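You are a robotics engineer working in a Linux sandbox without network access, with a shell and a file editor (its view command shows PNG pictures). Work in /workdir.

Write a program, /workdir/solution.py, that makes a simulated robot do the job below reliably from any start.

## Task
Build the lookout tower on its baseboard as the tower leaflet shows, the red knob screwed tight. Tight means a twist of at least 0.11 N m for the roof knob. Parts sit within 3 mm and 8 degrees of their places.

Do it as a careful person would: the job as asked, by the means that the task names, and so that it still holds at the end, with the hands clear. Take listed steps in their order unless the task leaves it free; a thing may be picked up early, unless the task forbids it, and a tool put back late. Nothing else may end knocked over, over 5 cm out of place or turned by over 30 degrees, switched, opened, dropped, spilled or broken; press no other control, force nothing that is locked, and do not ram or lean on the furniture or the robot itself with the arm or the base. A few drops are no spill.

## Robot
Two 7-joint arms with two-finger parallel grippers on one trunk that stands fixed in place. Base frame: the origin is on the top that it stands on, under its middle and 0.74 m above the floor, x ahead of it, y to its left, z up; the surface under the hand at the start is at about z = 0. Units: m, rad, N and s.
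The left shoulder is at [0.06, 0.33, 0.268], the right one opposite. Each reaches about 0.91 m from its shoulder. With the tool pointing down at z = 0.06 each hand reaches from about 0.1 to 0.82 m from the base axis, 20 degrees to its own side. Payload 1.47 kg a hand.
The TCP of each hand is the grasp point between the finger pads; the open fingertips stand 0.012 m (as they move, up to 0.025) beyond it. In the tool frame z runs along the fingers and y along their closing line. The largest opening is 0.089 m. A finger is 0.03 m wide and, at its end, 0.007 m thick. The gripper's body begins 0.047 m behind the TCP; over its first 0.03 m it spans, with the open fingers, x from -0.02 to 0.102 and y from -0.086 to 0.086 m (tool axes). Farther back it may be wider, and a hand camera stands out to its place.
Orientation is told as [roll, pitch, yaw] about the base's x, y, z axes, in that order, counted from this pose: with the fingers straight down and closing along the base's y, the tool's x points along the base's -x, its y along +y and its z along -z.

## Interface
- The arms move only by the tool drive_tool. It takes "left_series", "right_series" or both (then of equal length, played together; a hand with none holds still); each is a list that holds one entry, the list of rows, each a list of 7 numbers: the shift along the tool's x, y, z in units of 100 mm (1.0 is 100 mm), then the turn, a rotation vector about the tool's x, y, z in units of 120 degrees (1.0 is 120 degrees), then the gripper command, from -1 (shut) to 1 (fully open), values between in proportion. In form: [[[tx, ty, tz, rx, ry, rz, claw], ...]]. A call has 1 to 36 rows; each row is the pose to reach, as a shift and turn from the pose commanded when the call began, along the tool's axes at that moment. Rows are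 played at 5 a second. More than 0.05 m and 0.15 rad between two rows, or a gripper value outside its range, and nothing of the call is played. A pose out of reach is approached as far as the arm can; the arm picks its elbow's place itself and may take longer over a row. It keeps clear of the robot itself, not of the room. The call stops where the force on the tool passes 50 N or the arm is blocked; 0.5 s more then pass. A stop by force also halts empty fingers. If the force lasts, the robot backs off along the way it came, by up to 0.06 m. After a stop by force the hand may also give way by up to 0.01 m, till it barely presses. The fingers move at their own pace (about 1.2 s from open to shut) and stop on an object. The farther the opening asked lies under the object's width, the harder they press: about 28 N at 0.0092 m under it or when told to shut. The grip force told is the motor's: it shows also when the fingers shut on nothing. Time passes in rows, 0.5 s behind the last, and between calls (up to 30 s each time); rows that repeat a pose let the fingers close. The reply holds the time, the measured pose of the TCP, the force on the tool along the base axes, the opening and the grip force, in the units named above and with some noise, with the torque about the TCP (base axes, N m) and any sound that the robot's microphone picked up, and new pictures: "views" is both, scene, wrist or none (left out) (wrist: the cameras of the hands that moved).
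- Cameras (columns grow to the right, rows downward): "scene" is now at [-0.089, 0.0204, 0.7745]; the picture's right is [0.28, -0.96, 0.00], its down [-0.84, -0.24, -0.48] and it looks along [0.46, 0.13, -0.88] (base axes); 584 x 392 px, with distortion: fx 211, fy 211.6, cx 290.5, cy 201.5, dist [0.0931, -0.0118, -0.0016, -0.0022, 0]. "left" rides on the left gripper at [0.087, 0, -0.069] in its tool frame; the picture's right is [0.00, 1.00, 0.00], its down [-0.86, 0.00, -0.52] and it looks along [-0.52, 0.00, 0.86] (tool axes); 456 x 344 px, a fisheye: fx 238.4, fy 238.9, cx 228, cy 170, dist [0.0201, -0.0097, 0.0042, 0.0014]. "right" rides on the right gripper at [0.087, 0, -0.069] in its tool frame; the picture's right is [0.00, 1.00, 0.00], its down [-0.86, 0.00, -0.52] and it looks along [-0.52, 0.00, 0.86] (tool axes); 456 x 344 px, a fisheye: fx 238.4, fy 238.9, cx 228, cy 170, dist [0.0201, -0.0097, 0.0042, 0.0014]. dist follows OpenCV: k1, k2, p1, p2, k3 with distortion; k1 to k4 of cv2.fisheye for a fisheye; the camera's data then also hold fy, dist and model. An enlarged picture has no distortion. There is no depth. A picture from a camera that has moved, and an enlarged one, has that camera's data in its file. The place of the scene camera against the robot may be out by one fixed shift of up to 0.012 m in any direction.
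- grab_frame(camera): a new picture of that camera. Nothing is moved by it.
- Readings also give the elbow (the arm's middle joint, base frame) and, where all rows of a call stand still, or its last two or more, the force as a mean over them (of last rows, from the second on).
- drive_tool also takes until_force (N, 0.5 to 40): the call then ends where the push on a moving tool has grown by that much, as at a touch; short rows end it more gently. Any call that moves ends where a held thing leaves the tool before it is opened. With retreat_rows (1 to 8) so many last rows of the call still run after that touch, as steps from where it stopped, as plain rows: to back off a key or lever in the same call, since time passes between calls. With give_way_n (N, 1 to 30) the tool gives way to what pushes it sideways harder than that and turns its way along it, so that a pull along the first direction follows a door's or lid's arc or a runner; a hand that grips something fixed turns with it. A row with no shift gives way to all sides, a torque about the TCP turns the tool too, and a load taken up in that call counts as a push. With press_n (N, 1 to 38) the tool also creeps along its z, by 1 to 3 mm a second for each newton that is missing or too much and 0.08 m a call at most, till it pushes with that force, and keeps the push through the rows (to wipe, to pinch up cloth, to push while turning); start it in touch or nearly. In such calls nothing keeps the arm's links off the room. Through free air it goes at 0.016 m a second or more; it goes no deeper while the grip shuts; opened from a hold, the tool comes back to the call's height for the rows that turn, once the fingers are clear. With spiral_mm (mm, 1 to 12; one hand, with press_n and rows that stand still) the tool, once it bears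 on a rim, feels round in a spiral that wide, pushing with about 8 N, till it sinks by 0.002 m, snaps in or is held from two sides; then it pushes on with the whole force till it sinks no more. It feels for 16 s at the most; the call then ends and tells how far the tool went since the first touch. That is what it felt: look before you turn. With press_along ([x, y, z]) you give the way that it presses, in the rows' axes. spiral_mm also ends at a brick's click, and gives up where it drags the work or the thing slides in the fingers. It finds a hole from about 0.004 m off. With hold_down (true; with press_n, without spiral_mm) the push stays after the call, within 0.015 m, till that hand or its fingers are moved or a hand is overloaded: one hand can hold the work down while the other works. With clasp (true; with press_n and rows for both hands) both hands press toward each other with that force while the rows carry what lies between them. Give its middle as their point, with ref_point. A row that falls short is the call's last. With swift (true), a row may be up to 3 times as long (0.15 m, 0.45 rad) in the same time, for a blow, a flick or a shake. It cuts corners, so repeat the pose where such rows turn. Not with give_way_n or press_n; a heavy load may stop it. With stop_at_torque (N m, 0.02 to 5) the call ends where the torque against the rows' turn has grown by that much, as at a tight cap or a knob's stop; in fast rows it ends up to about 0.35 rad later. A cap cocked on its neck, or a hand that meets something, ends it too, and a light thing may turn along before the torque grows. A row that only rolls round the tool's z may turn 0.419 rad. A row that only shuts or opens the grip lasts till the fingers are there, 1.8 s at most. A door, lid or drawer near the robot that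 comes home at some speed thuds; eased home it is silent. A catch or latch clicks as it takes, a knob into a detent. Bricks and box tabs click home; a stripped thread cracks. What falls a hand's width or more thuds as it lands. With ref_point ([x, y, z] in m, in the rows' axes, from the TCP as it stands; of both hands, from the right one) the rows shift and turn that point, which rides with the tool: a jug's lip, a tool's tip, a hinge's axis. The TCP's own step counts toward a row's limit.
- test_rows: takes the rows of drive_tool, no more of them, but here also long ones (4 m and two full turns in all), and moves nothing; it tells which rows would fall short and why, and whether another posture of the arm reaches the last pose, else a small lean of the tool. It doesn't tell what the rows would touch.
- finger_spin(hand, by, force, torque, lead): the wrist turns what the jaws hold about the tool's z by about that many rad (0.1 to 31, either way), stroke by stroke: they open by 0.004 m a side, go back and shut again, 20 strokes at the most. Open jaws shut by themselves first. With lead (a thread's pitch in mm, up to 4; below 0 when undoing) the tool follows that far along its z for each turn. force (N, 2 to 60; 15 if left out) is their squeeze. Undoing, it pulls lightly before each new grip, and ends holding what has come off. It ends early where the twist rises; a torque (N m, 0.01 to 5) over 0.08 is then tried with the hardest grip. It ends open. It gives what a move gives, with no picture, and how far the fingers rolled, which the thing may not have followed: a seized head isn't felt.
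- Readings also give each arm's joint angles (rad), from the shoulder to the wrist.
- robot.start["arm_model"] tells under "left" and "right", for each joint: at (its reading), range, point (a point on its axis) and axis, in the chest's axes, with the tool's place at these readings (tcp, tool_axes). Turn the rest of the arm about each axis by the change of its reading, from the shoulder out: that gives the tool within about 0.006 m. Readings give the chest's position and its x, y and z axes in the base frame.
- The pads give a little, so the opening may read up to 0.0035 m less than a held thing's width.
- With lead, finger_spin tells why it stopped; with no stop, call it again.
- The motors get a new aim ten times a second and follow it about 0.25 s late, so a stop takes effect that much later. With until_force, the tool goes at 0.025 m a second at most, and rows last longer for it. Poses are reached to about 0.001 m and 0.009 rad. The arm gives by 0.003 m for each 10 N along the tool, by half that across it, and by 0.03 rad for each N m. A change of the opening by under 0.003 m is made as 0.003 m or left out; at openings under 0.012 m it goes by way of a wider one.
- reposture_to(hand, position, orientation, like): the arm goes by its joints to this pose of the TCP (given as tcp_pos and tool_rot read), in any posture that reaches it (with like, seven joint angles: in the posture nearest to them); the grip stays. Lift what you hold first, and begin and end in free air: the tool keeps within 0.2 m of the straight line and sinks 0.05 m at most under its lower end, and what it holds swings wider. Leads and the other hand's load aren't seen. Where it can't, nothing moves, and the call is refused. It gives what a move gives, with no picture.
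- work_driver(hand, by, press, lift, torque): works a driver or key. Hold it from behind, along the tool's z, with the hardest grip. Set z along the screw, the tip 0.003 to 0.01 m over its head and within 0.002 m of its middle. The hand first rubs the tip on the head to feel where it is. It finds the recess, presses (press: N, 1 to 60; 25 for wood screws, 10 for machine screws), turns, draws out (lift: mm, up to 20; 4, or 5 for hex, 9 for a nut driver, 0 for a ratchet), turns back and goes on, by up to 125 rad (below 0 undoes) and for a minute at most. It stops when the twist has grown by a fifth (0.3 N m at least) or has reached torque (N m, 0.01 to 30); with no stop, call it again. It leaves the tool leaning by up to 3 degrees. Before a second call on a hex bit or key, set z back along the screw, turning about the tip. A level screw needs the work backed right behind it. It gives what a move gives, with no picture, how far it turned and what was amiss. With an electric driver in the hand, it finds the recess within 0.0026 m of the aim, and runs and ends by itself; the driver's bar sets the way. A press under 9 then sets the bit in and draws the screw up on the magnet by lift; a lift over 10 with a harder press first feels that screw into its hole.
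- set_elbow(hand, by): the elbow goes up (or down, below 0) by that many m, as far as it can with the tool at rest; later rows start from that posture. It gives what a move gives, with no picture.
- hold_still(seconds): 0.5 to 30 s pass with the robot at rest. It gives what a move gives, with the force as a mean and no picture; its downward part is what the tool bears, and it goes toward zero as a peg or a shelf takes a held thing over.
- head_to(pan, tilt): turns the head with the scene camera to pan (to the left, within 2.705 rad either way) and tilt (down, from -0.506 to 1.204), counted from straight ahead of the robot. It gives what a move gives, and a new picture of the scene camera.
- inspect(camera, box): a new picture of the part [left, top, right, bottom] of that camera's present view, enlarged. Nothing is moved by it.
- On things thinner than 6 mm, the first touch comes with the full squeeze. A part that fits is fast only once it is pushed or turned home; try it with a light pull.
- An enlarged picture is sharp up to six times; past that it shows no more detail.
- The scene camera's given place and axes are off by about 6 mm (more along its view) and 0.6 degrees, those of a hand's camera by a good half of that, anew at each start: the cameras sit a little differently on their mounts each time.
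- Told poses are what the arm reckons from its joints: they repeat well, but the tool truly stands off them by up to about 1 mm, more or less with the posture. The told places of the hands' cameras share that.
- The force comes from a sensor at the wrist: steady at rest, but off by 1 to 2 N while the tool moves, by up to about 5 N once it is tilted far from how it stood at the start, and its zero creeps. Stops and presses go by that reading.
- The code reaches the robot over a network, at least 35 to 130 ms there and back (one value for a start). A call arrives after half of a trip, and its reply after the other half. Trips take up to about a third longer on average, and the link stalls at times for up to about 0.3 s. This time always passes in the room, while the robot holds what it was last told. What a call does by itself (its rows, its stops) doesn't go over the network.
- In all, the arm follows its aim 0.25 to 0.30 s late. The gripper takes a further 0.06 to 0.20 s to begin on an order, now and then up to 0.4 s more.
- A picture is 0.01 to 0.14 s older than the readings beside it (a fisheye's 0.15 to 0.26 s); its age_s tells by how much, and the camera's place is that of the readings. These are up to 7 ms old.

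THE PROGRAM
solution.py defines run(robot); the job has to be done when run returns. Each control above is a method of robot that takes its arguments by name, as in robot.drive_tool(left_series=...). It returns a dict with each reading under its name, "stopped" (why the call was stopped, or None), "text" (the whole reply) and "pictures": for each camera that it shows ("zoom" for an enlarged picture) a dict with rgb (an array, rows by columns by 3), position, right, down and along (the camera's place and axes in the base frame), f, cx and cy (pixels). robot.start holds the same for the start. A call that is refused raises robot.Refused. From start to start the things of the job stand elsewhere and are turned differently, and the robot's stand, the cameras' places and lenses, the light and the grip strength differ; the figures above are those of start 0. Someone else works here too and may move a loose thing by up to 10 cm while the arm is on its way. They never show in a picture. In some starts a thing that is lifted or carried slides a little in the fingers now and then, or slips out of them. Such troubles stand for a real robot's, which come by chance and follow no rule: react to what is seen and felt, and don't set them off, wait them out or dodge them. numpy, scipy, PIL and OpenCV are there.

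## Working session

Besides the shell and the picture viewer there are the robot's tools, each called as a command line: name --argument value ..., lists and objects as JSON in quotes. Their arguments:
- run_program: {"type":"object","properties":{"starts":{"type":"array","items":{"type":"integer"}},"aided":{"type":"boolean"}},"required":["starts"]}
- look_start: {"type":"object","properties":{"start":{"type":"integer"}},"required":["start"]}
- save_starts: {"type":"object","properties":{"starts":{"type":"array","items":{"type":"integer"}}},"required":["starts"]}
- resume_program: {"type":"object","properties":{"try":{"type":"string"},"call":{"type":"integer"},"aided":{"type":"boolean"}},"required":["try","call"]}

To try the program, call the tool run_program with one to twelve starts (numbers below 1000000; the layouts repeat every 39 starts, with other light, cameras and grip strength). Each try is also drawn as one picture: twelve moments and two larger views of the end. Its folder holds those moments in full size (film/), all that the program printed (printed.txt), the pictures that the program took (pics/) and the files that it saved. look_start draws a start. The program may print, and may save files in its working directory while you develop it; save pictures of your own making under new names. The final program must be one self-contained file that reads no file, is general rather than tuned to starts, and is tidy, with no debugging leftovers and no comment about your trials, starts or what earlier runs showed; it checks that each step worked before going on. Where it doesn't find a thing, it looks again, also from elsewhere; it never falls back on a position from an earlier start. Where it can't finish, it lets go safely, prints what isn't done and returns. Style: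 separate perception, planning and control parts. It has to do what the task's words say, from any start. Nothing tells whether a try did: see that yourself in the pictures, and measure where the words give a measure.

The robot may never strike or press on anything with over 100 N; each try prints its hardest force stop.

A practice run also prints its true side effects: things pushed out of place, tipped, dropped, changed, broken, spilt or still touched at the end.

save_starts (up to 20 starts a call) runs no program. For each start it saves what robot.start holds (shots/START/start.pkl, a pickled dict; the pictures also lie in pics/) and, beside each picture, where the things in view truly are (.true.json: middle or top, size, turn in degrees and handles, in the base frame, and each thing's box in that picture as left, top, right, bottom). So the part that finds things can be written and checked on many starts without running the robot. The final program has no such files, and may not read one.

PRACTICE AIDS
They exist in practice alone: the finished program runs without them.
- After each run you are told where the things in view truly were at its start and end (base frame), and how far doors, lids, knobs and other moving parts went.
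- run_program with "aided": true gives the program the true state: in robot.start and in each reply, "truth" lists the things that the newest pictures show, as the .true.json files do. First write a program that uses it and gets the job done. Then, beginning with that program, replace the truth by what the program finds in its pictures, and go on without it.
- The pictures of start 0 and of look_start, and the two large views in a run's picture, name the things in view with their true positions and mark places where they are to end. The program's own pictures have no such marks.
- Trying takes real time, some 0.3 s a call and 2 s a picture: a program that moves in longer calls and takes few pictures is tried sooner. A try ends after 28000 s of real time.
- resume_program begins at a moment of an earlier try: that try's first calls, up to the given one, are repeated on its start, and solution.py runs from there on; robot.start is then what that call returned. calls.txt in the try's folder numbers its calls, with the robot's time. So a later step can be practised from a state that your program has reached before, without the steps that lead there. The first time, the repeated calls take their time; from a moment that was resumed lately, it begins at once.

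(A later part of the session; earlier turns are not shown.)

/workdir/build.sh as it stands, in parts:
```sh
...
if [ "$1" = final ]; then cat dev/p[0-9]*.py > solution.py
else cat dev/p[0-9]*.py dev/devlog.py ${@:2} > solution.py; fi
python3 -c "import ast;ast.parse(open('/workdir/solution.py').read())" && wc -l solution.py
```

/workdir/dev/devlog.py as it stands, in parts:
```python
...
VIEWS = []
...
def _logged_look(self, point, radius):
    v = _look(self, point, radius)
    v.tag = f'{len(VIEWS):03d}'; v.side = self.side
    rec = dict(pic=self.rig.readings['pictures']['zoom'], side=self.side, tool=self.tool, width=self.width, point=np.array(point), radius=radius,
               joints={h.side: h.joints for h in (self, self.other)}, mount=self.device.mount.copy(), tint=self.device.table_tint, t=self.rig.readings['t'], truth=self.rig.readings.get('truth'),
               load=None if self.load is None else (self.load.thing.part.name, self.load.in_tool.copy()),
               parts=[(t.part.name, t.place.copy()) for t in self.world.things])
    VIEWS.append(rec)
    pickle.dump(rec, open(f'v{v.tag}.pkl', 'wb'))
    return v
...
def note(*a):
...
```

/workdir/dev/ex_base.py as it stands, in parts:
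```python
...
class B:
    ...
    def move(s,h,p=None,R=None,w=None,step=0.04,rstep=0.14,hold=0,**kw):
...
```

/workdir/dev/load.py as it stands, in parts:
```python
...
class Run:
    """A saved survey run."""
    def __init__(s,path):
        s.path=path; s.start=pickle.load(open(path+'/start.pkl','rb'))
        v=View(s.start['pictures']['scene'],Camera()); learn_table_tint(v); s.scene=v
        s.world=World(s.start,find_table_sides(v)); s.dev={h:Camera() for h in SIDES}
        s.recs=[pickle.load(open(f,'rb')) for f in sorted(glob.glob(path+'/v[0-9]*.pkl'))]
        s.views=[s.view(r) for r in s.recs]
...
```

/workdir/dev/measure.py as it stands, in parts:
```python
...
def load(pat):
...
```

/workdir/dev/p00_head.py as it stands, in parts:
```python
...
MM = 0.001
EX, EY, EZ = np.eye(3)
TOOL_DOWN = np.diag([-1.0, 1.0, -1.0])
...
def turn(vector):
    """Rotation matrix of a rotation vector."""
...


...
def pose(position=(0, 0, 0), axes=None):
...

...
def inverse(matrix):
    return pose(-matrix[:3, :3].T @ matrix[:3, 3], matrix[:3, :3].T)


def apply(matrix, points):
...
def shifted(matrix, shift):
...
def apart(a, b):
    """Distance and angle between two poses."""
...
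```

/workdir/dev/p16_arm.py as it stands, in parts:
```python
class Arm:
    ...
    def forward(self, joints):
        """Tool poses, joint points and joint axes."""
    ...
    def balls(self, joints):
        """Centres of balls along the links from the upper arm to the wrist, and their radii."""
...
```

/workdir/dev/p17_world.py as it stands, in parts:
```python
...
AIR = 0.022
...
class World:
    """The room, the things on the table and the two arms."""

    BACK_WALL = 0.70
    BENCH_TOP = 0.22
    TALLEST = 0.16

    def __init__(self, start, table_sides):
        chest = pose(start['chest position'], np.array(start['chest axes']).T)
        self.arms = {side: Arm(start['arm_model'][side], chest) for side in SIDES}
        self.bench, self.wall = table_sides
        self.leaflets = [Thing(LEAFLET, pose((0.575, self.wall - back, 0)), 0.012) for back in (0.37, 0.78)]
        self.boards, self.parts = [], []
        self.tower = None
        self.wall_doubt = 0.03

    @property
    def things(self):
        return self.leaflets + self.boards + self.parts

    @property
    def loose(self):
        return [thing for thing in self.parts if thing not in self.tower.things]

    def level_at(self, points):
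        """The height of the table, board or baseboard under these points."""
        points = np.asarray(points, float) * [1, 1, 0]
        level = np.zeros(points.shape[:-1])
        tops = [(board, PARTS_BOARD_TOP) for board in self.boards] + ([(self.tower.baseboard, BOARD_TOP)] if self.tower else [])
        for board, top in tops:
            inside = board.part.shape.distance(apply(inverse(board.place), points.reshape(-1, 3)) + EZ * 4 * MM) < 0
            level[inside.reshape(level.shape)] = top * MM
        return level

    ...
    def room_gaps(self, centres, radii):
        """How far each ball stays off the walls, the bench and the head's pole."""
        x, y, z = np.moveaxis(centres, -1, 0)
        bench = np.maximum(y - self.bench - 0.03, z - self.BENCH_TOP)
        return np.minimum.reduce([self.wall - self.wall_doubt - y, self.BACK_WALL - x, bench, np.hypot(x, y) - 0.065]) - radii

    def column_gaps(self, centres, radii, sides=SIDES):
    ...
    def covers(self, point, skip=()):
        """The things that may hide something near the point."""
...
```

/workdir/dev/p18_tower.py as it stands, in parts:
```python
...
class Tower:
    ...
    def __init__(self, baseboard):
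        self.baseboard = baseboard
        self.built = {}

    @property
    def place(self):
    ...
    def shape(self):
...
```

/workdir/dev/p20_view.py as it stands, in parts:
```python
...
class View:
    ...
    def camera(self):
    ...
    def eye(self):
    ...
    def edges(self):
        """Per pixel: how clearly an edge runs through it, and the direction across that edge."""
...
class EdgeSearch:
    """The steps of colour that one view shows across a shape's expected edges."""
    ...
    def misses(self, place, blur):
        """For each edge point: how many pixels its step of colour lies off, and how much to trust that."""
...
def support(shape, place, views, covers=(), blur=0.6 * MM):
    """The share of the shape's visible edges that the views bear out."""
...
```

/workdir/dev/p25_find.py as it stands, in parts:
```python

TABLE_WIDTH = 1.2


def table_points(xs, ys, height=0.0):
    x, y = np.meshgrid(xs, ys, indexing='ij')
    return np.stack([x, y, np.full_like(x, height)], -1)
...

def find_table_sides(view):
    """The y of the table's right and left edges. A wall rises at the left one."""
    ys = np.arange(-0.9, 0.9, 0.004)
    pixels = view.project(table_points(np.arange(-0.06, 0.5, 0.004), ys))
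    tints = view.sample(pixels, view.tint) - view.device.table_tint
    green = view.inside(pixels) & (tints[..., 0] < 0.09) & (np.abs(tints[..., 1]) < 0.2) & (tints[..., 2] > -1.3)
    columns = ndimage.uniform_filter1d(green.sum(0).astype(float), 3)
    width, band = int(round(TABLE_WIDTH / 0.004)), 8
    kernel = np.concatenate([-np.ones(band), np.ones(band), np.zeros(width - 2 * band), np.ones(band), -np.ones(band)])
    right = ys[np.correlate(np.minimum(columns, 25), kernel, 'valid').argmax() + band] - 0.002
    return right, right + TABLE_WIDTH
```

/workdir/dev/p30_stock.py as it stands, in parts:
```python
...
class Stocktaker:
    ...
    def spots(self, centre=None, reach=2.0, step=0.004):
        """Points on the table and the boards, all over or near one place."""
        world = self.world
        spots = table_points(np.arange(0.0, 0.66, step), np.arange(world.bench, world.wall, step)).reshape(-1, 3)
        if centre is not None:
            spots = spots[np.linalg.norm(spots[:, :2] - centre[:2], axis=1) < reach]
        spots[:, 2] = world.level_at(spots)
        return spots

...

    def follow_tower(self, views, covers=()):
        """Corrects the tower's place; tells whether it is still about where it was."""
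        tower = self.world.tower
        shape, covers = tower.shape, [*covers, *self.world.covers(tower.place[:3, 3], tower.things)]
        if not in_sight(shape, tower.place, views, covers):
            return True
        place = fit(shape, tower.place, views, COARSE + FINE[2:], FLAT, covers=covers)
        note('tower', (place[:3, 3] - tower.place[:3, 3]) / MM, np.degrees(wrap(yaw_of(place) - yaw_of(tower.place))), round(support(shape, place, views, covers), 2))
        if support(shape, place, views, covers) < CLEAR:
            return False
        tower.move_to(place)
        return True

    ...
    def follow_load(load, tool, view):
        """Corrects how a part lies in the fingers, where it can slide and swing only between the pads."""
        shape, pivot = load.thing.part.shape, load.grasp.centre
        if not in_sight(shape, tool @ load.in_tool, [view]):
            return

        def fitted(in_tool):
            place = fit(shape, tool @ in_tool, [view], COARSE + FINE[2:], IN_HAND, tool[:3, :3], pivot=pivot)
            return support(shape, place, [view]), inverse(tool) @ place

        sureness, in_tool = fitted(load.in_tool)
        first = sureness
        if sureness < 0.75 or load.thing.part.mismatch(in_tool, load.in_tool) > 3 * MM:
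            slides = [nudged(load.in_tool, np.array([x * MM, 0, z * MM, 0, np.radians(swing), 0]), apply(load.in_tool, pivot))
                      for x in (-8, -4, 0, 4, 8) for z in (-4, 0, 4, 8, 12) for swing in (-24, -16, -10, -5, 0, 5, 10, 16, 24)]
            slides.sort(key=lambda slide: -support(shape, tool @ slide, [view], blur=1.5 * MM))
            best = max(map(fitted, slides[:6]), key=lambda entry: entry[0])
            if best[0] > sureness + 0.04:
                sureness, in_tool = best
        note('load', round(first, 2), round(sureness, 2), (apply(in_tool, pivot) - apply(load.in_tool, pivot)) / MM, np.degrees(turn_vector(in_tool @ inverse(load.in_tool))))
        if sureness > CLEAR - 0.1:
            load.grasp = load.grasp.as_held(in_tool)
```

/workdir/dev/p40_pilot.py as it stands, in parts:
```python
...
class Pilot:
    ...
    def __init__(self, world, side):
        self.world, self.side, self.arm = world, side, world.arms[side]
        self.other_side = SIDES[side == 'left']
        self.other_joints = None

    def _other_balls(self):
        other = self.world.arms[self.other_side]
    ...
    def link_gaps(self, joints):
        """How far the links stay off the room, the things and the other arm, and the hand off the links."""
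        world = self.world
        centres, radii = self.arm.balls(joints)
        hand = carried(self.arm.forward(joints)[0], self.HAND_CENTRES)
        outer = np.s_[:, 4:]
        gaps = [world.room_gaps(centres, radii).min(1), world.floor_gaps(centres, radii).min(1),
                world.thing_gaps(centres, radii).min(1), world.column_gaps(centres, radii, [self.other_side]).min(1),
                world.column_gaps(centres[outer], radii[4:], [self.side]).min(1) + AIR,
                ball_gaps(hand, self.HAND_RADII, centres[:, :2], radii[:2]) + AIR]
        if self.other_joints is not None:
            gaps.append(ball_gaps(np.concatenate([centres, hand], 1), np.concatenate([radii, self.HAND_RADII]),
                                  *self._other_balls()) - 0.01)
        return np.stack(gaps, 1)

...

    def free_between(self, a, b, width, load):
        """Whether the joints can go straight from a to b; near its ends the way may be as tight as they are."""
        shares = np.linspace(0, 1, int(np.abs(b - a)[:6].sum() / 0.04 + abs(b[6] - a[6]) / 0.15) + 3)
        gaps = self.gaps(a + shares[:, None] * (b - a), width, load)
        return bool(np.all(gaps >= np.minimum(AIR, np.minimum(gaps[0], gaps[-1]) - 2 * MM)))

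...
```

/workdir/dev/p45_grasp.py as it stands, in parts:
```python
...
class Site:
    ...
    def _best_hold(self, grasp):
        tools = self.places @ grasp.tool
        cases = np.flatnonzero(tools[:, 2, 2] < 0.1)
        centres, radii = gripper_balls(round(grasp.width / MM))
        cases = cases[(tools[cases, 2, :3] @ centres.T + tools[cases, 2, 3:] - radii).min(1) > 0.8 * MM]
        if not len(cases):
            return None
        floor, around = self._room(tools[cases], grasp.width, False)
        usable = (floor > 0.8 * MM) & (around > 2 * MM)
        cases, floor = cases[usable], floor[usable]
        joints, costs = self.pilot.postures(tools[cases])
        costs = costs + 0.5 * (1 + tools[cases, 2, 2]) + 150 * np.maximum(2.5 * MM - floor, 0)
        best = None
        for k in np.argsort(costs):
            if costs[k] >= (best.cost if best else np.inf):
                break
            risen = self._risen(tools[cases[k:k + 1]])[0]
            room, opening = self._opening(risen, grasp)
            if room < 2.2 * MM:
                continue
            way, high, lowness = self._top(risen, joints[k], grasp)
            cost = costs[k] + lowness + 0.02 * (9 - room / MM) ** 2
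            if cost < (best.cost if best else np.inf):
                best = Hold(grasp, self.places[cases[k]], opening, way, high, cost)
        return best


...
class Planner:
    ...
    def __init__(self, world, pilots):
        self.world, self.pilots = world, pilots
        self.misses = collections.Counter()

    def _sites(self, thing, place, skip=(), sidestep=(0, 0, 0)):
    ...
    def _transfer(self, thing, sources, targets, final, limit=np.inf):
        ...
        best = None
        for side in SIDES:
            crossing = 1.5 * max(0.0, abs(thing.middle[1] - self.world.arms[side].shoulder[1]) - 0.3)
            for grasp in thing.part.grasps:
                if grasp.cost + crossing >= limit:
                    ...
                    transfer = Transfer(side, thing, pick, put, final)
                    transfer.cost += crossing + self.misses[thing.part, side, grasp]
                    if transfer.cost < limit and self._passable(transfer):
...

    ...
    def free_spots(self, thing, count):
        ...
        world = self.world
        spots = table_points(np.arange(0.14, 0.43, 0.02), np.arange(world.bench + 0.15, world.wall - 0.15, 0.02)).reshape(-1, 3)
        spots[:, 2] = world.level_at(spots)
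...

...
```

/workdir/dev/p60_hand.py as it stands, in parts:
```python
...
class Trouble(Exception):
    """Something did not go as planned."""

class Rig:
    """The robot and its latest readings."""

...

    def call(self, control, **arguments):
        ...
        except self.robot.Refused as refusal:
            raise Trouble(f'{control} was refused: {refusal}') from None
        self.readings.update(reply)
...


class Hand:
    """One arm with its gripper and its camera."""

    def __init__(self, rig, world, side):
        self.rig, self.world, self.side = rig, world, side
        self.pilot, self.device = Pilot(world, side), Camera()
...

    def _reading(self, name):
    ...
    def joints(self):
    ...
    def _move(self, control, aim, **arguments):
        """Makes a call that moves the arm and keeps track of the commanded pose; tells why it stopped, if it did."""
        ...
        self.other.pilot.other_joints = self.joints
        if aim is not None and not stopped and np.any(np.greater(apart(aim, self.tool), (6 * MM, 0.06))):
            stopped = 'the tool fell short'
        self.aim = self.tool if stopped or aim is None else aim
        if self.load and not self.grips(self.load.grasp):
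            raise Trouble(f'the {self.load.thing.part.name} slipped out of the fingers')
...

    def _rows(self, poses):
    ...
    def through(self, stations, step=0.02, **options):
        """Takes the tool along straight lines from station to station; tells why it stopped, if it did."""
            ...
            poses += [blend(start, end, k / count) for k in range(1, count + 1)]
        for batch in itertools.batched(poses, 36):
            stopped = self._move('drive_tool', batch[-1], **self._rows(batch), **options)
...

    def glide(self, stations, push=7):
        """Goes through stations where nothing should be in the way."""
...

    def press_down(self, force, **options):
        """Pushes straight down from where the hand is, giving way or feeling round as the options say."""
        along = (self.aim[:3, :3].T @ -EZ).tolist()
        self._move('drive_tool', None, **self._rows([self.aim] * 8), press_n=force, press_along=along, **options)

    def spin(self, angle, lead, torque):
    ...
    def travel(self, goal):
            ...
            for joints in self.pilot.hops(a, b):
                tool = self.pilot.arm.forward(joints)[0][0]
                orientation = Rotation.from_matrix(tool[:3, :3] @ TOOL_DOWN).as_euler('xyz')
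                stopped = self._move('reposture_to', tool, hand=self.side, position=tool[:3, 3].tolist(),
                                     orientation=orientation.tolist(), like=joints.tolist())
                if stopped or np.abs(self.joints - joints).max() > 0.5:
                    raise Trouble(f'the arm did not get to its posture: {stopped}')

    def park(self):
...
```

View /tmp/m.png

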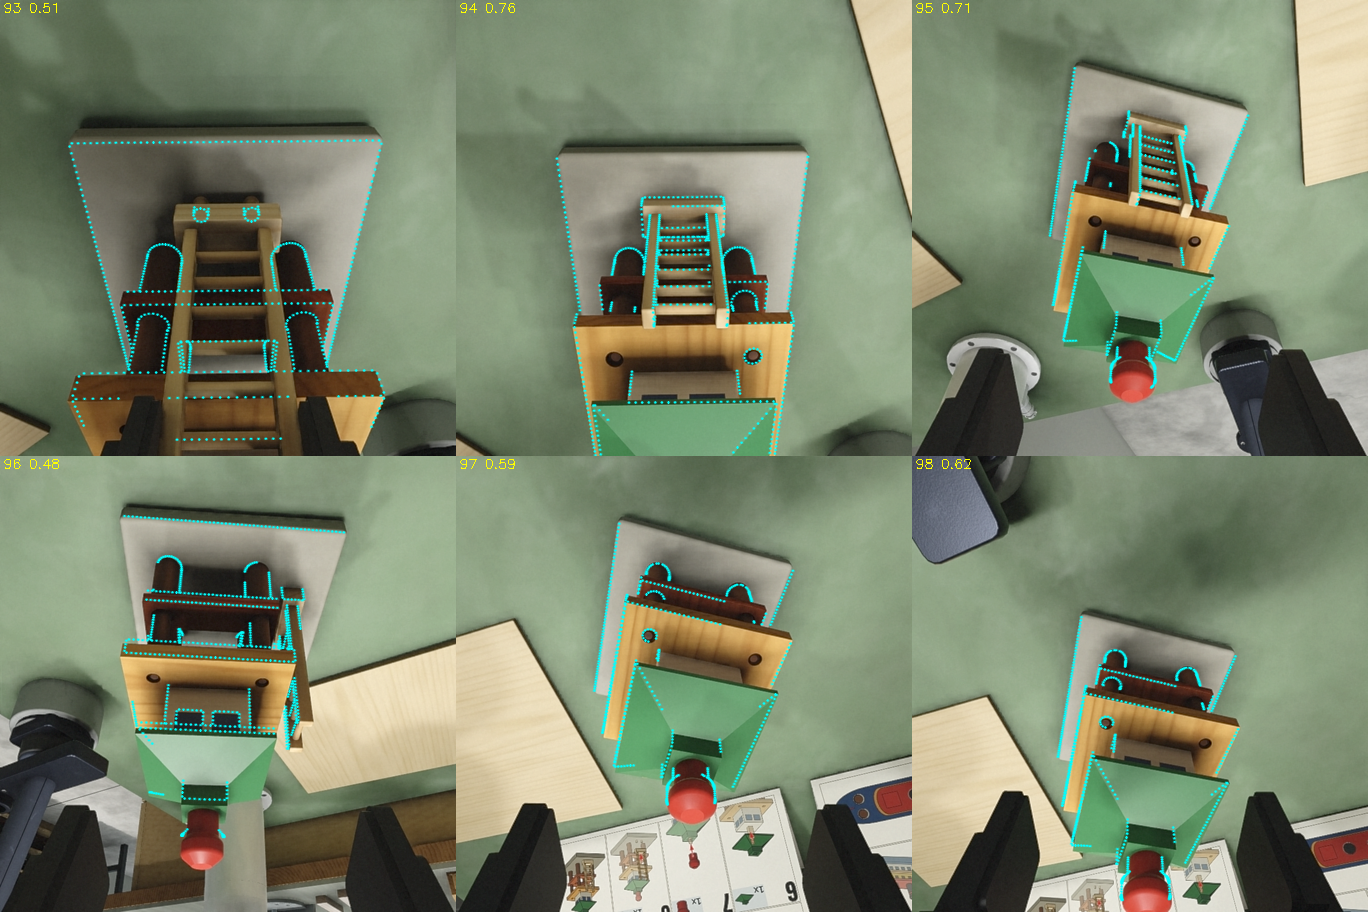

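```bash
cd /workdir/dev; cat > /tmp/a.py <<'E'
exec(open('/workdir/dev/load.py').read())
R=Run('/workdir/runs/013_start20')
for k in range(20,100,6):
    r=R.recs[k]; print(k,[f"{np.abs(P[:3,:3]@P[:3,:3].T-np.eye(3)).max():.0e}" for n,P in r['parts'] if n in('baseboard','platform','roof','knob')])
import timeit
P=pose((1,2,3),turn([.1,.2,.3]))
print(timeit.timeit(lambda:inverse(P),number=10000),timeit.timeit(lambda:np.linalg.inv(P),number=10000))
E
python3 /tmp/a.py
```

```text
20 ['3e-18', '4e-16', '4e-16', '1e-15']
26 ['4e-15', '4e-16', '4e-16', '1e-15']
32 ['1e-13', '4e-16', '4e-16', '1e-15']
38 ['3e-12', '4e-16', '4e-16', '1e-15']
44 ['8e-11', '4e-16', '4e-16', '1e-15']
50 ['2e-09', '4e-16', '4e-16', '1e-15']
56 ['6e-08', '6e-08', '4e-16', '1e-15']
62 ['2e-06', '2e-06', '4e-16', '1e-15']
68 ['2e-06', '2e-06', '1e-15', '6e-16']
74 ['5e-06', '5e-06', '1e-15', '2e-15']
80 ['4e-05', '4e-05', '2e-15', '4e-05']
86 ['4e-05', '4e-05', '7e-16', '4e-05']
92 ['1e-03', '1e-03', '1e-03', '1e-03']
98 ['3e-02', '3e-02', '3e-02', '3e-02']
0.039863157995569054 0.032355802999518346
```

```bash
cd /workdir/dev; cat > /tmp/a.py <<'E'
import re,glob,numpy as np
for f in sorted(glob.glob('/workdir/runs/01[0345]*/log.txt')):
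    L=open(f).read().split('\n'); n=0
    for i,l in enumerate(L):
        if ' repos ' in l and 'err' in L[i+1]:
            e=[np.array(eval(x)) for x in re.findall(r'\[.*?\]',L[i+1])]; n+=1
            if np.linalg.norm(e[0])>2 or np.linalg.norm(e[1])>1.5: print(f[14:26],l[:200],L[i+1].strip())
    print(f,n)
E
python3 /tmp/a.py; cat t_seq.py
```

```text
/workdir/runs/010_start38/log.txt 0
/workdir/runs/013_start2/log.txt 54
/workdir/runs/013_start20/log.txt 273
/workdir/runs/013_start5/log.txt 58
/workdir/runs/013_start8/log.txt 103
/workdir/runs/014_start8/log.txt 30
/workdir/runs/015_start8/log.txt 256
exec(open('/workdir/dev/load.py').read())
PARTS={p.name:p for p in (BASEBOARD,*KIT,LOOKOUT_BOARD,TRESTLE_BOARD)}
def world_of(path):
    R=Run(path); w=R.world; d=pickle.load(open(path+'/world.pkl','rb'))
    w.wall,w.wall_doubt=d['wall'],0.008
    for l,(P,m) in zip(w.leaflets,d['leaflets']): l.place,l.margin=P,m
    w.boards=[Thing(PARTS[n],P) for n,P in d['boards']]; w.parts=[Thing(PARTS[n],P) for n,P in d['parts']]
    return w
def desc(tr):
    g=tr.pick.grasp; f=lambda h:f"{np.degrees(angle_between(h.tool[:3,2],-EZ)):.0f}°/{h.opening*1000:.0f}/{h.cost:.1f}"
    return f"{tr.thing.part.name[:5]} {tr.side[0]} {f(tr.pick)}>{f(tr.put)}{'' if tr.final else ' REST'+str(np.round(tr.put.place[:2,3],2))}"
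def simulate(w,label,verbose=True):
    P={h:Pilot(w,h) for h in SIDES}; park={h:P[h].parking(0.089) for h in SIDES}
    for h in SIDES: P[h].other_joints=park[P[h].other_side]
    pl=Planner(w,P); B=w.parts[0].place; built=[w.parts[0]]; out=[]; t0=time.time(); q=dict(park)
    seats=[(LEG,(a*36,15+b*36,20)) for a,b in QUADRANTS]+[(FRAME,(0,15,70)),(PLATFORM,(0,15,125)),(ROOM,(0,15,137)),(ROOF,(0,15,181)),(KNOB,(0,15,217)),(LADDER,(0,-52.9,20))]
    for part,p in seats:
        seat=B@pose(np.array(p)*MM)
        for k in range(5):
            loose=[t for t in w.parts if t not in built]; t1=time.time()
            tr=pl.plan([t for t in loose if t.part is part],seat,loose)
            if tr is None: out.append(f'{part.name} NOPLAN'); break
            d=desc(tr)+(f' {time.time()-t1:.0f}s' if time.time()-t1>3 else ''); p_=P[tr.side]
            if p_.route(q[tr.side],tr.pick.high,0.089) is None: d+=' NOROUTE1'
            if p_.route(tr.pick.high,tr.put.high,tr.pick.grasp.width,Load(tr.thing,tr.pick.grasp)) is None: d+=' NOROUTE2'
            q[tr.side]=tr.put.high
            if verbose or tr.cost>1.5 or not tr.final or 'NO' in d: out.append(d)
            tr.thing.place=tr.put.place
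            if tr.final: built.append(tr.thing); break
    print(label,f'{time.time()-t0:.0f}s',' | '.join(out),flush=True)
if __name__=='__main__':
    for path in SURVEYS:
        if len(sys.argv)>1 and path.split('start')[1] not in sys.argv[1:]: continue
        simulate(world_of(path),path.split('start')[1],len(sys.argv)==2)
```

```bash
cd /workdir; for d in runs/01[0345]*; do echo $d $(stat -c '%y' $d/solution.py | cut -c12-19) $(stat -c '%y' $d/start.pkl | cut -c12-19) $(stat -c '%y' $d/log.txt | cut -c12-19) $(stat -c '%y' $d/film.png | cut -c12-19) $(tail -1 $d/printed.txt | cut -c1-80); done; du -sh runs; df -h /workdir | tail -1; python3 -c "
import pickle,glob
for f in sorted(glob.glob('runs/00[89]*/world.pkl')): print(f[5:16],round(pickle.load(open(f,'rb'))['wall'],3),end='; ')"
```

```text
runs/010_start38 18:52:31 18:52:32 19:09:56 00:00:00 calls 554 pics 60 cpu 61
runs/013_start2 21:19:03 21:19:04 21:28:23 00:00:00 calls 252 pics 63 cpu 53
runs/013_start20 21:19:03 21:19:04 22:04:31 00:00:00 calls 1028 pics 293 cpu 509
runs/013_start5 21:19:01 21:19:02 21:36:36 00:00:00 calls 370 pics 89 cpu 95
runs/013_start8 21:19:02 21:19:03 21:45:48 00:00:00 calls 535 pics 128 cpu 290
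runs/014_start8 22:15:08 22:15:09 22:17:34 00:00:00
runs/015_start8 22:21:03 22:21:03 22:31:20 00:00:00 252 Counter({None: 251, 'reposture_to was refused: it found no way there; nothin
957M	runs
/dev/vda        252G  2.4G   79G   3% /
008_start0/ 0.745; 008_start11 0.544; 009_start1/ 0.645; 009_start10 0.745; 009_start12 0.647; 009_start13 0.697; 009_start14 0.647; 009_start16 0.544; 009_start17 0.545; 009_start21 0.747; 009_start29 0.745; 009_start30 0.549; 009_start34 0.747; 009_start9/ 0.547; 
```

```bash
cd /workdir/dev; python3 - <<'E'
def edit(f,*pairs):
    s=open(f).read()
    for a,b in pairs:
        assert s.count(a)==1,(f,a,s.count(a))
        s=s.replace(a,b)
    open(f,'w').write(s)
edit('p00_head.py',("""    return pose(-matrix[:3, :3].T @ matrix[:3, 3], matrix[:3, :3].T)
""","""    return np.linalg.inv(matrix)
"""))
edit('p17_world.py',
("""    BACK_WALL = 0.70
    BENCH_TOP = 0.22
    TALLEST = 0.16

    def __init__(self, start, table_sides):""","""    TABLE_WIDTH = 1.2
    BACK_WALL = 0.70
    TALLEST = 0.16

    def __init__(self, start, wall):"""),
("""        self.bench, self.wall = table_sides
""","""        self.wall, self.wall_doubt = wall, 0.03
"""),
("""        self.tower = None
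        self.wall_doubt = 0.03

""","""        self.tower = None
        self.places_in_doubt = []

    @property
    def table_edge(self):
        \"\"\"The y at which the table ends on the right, under the rim of a higher bench.\"\"\"
        return self.wall - self.TABLE_WIDTH

"""),
("""    def level_at(self""","""    def forget(self, thing):
        \"\"\"Gives up the belief in where a part is; it has to be looked for again.\"\"\"
        self.parts.remove(thing)
        self.places_in_doubt.append(thing.middle)

    def level_at(self"""),
("""        bench = np.maximum(y - self.bench - 0.03, z - self.BENCH_TOP)
        return np.minimum.reduce([self.wall - self.wall_doubt - y, self.BACK_WALL - x, bench, np.hypot(x, y) - 0.065]) - radii
""","""        bench = [np.maximum(y - self.table_edge - self.wall_doubt - rim, z - top) for rim, top in ((0.035, 0.145), (0.015, 0.22))]
        pole = np.hypot(x, y) - np.interp(z, [0.3, 0.4], [0.065, 0.08])
        return np.minimum.reduce([self.wall - self.wall_doubt - y, self.BACK_WALL - x, *bench, pole]) - radii
"""))
edit('p18_tower.py',
("""        self.built = {}
""","""        self.built = {}
        self.in_doubt = False
"""))
edit('p25_find.py',("""
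TABLE_WIDTH = 1.2

""","""
"""),
("""def find_table_sides(view):
    \"\"\"The y of the table's right and left edges. A wall rises at the left one.\"\"\"""","""def guess_wall(view):
    \"\"\"About the y of the table's left edge, where a wall rises, from a view of the whole table.\"\"\""""),
("round(TABLE_WIDTH / 0.004)","round(World.TABLE_WIDTH / 0.004)"),
("    return right, right + TABLE_WIDTH","    return right + World.TABLE_WIDTH"))
edit('p30_stock.py',("np.arange(world.bench, world.wall, step)","np.arange(world.table_edge, world.wall, step)"),
("""    def follow_tower(self""","""    def all_in_place(self, view, point, skip, covers=()):
        \"\"\"Whether the view bears out the loose parts and the tower near the point. What it doesn't comes into doubt.\"\"\"
        world, tower = self.world, self.world.tower

        def gone(shape, place, own):
            hiding = [*covers, *world.covers(apply(place, shape.middle), own + skip)]
            if EdgeSearch(view, shape, place, 0.0, hiding).share < 0.5:
                return False
            note('around', own[0].part.name, round(support(shape, place, [view], hiding, 1.5 * MM), 2))
            return support(shape, place, [view], hiding, 1.5 * MM) < 0.4

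        near = [thing for thing in world.loose if thing not in skip and np.linalg.norm(thing.middle - point) < 0.25]
        strays = [thing for thing in near if gone(thing.part.shape, thing.place, [thing])]
        for thing in strays:
            world.forget(thing)
        shifted_tower = np.linalg.norm(tower.place[:2, 3] - point[:2]) < 0.3 and gone(tower.shape, tower.place, tower.things)
        tower.in_doubt |= shifted_tower
        return not strays and not shifted_tower

    def follow_tower(self"""),
("""        first = sureness
""",""),("note('load', round(first, 2), ","note('load', "))
edit('p40_pilot.py',
("""        self.other_joints = None
""","""        self.other_joints = None
        self.mishaps = []
"""),
("[self.side]).min(1) + AIR,","[self.side]).min(1) + 0.012,"),
("*self._other_balls()) - 0.01)","*self._other_balls()) - 0.02)"),
("""    def free_between(self""","""    def wariness(self, tools):
        \"\"\"A cost for tool poses like those at which something has gone wrong before.\"\"\"
        distances = np.array([[apart(tool, mishap) for mishap in self.mishaps] for tool in tools]).reshape(len(tools), -1, 2)
        return np.exp(-((distances / [0.04, 0.5]) ** 2).sum(2)).sum(1)

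    def free_between(self"""))
edit('p45_grasp.py',
("""        costs = costs + 0.5 * (1 + tools[cases, 2, 2]) + 150 * np.maximum(2.5 * MM - floor, 0)
""","""        costs = costs + 0.5 * (1 + tools[cases, 2, 2]) + 150 * np.maximum(2.5 * MM - floor, 0) + self.pilot.wariness(tools[cases])
"""),
("""        cases, floor = cases[usable], floor[usable]
""","""        if not usable.any():
            return None
        cases, floor = cases[usable], floor[usable]
"""),
("""        self.misses = collections.Counter()
""",""),
("crossing + self.misses[thing.part, side, grasp]","crossing"),
("crossing = 1.5 * max","crossing = 2.5 * max"),
("world.bench + 0.15","world.table_edge + 0.15"))
edit('p60_hand.py',
("""class Rig:""","""class Refusal(Trouble):
    \"\"\"The robot would not make a move.\"\"\"


class Rig:"""),
("raise Trouble(f'{control} was refused","raise Refusal(f'{control} was refused"),
("""        if aim is not None and not stopped and np.any(np.greater(apart(aim, self.tool), (6 * MM, 0.06))):
            stopped = 'the tool fell short'
        self.aim = self.tool if stopped or aim is None else aim
""","""        miss = (np.inf, np.inf) if stopped or aim is None else apart(aim, self.tool)
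        self.aim = aim if np.all(np.less(miss, (1.5 * MM, 0.02))) else self.tool
        if aim is not None and not stopped and np.any(np.greater(miss, (9 * MM, 0.08))):
            stopped = 'the tool fell short'
"""),
("itertools.batched(poses, 36)","itertools.batched(poses, 30)"),
("""    def press_down(self, force, **options):
        \"\"\"Pushes straight down from where the hand is, giving way or feeling round as the options say.\"\"\"
        along = (self.aim[:3, :3].T @ -EZ).tolist()
        self._move('drive_tool', None, **self._rows([self.aim] * 8), press_n=force, press_along=along, **options)
""","""    def press_down(self, force, spiral_mm=0):
        \"\"\"Pushes straight down from where the hand is, with spiral_mm feeling round for a way on; then eases off.\"\"\"
        options = {'press_n': force, 'press_along': (self.aim[:3, :3].T @ -EZ).tolist()}
        self._move('drive_tool', None, **self._rows([self.aim] * 8), **options, **({'spiral_mm': spiral_mm} if spiral_mm else {}))
        push = self._reading('wrist_force')[2]
        if push > 3:
            self.through([shifted(self.aim, EZ * push * self.GIVE)])
"""),
("""    \"\"\"One arm with its gripper and its camera.\"\"\"
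""","""    \"\"\"One arm with its gripper and its camera.\"\"\"

    GIVE = 0.4 * MM
"""),
("""                tool = self.pilot.arm.forward(joints)[0][0]
                orientation = Rotation.from_matrix(tool[:3, :3] @ TOOL_DOWN).as_euler('xyz')
                stopped = self._move('reposture_to', tool, hand=self.side, position=tool[:3, 3].tolist(),
                                     orientation=orientation.tolist(), like=joints.tolist())
                if stopped or np.abs(self.joints - joints).max() > 0.5:
                    raise Trouble(f'the arm did not get to its posture: {stopped}')
""","""                self._hop(joints)

    def _hop(self, joints):
        \"\"\"Goes to a nearby posture. Where the robot refuses that, the tool goes part of the way in plain rows first.\"\"\"
        arm = self.pilot.arm
        tool = arm.forward(joints)[0][0]
        orientation = Rotation.from_matrix(tool[:3, :3] @ TOOL_DOWN).as_euler('xyz')
        for share in (0.3, 0.5, 1.0):
            try:
                stopped = self._move('reposture_to', tool, hand=self.side, position=tool[:3, 3].tolist(),
                                     orientation=orientation.tolist(), like=joints.tolist())
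            except Refusal:
                self.glide(list(arm.forward(self.joints + np.linspace(0, share, 9)[1:, None] * (joints - self.joints))[0]), 12)
                continue
            if stopped or np.linalg.norm(np.diff(arm.balls([self.joints, joints])[0], axis=0), axis=2).max() > 0.08:
                raise Trouble(f'the arm did not get to its posture: {stopped}')
            return
"""))
edit('devlog.py',("    VIEWS.append(rec)\n","    VIEWS.append(None)\n"))
edit('load.py',("find_table_sides(v)","guess_wall(v)"))
E
grep -n "bench\|find_table_sides" p*.py
```

```text
p17_world.py:53:        """The y at which the table ends on the right, under the rim of a higher bench."""
p17_world.py:87:        """How far each ball stays off the walls, the bench and the head's pole."""
p17_world.py:89:        bench = [np.maximum(y - self.table_edge - self.wall_doubt - rim, z - top) for rim, top in ((0.035, 0.145), (0.015, 0.22))]
p17_world.py:91:        return np.minimum.reduce([self.wall - self.wall_doubt - y, self.BACK_WALL - x, *bench, pole]) - radii
p70_job.py:246:        self.world = World(robot.start, find_table_sides(scene))
```

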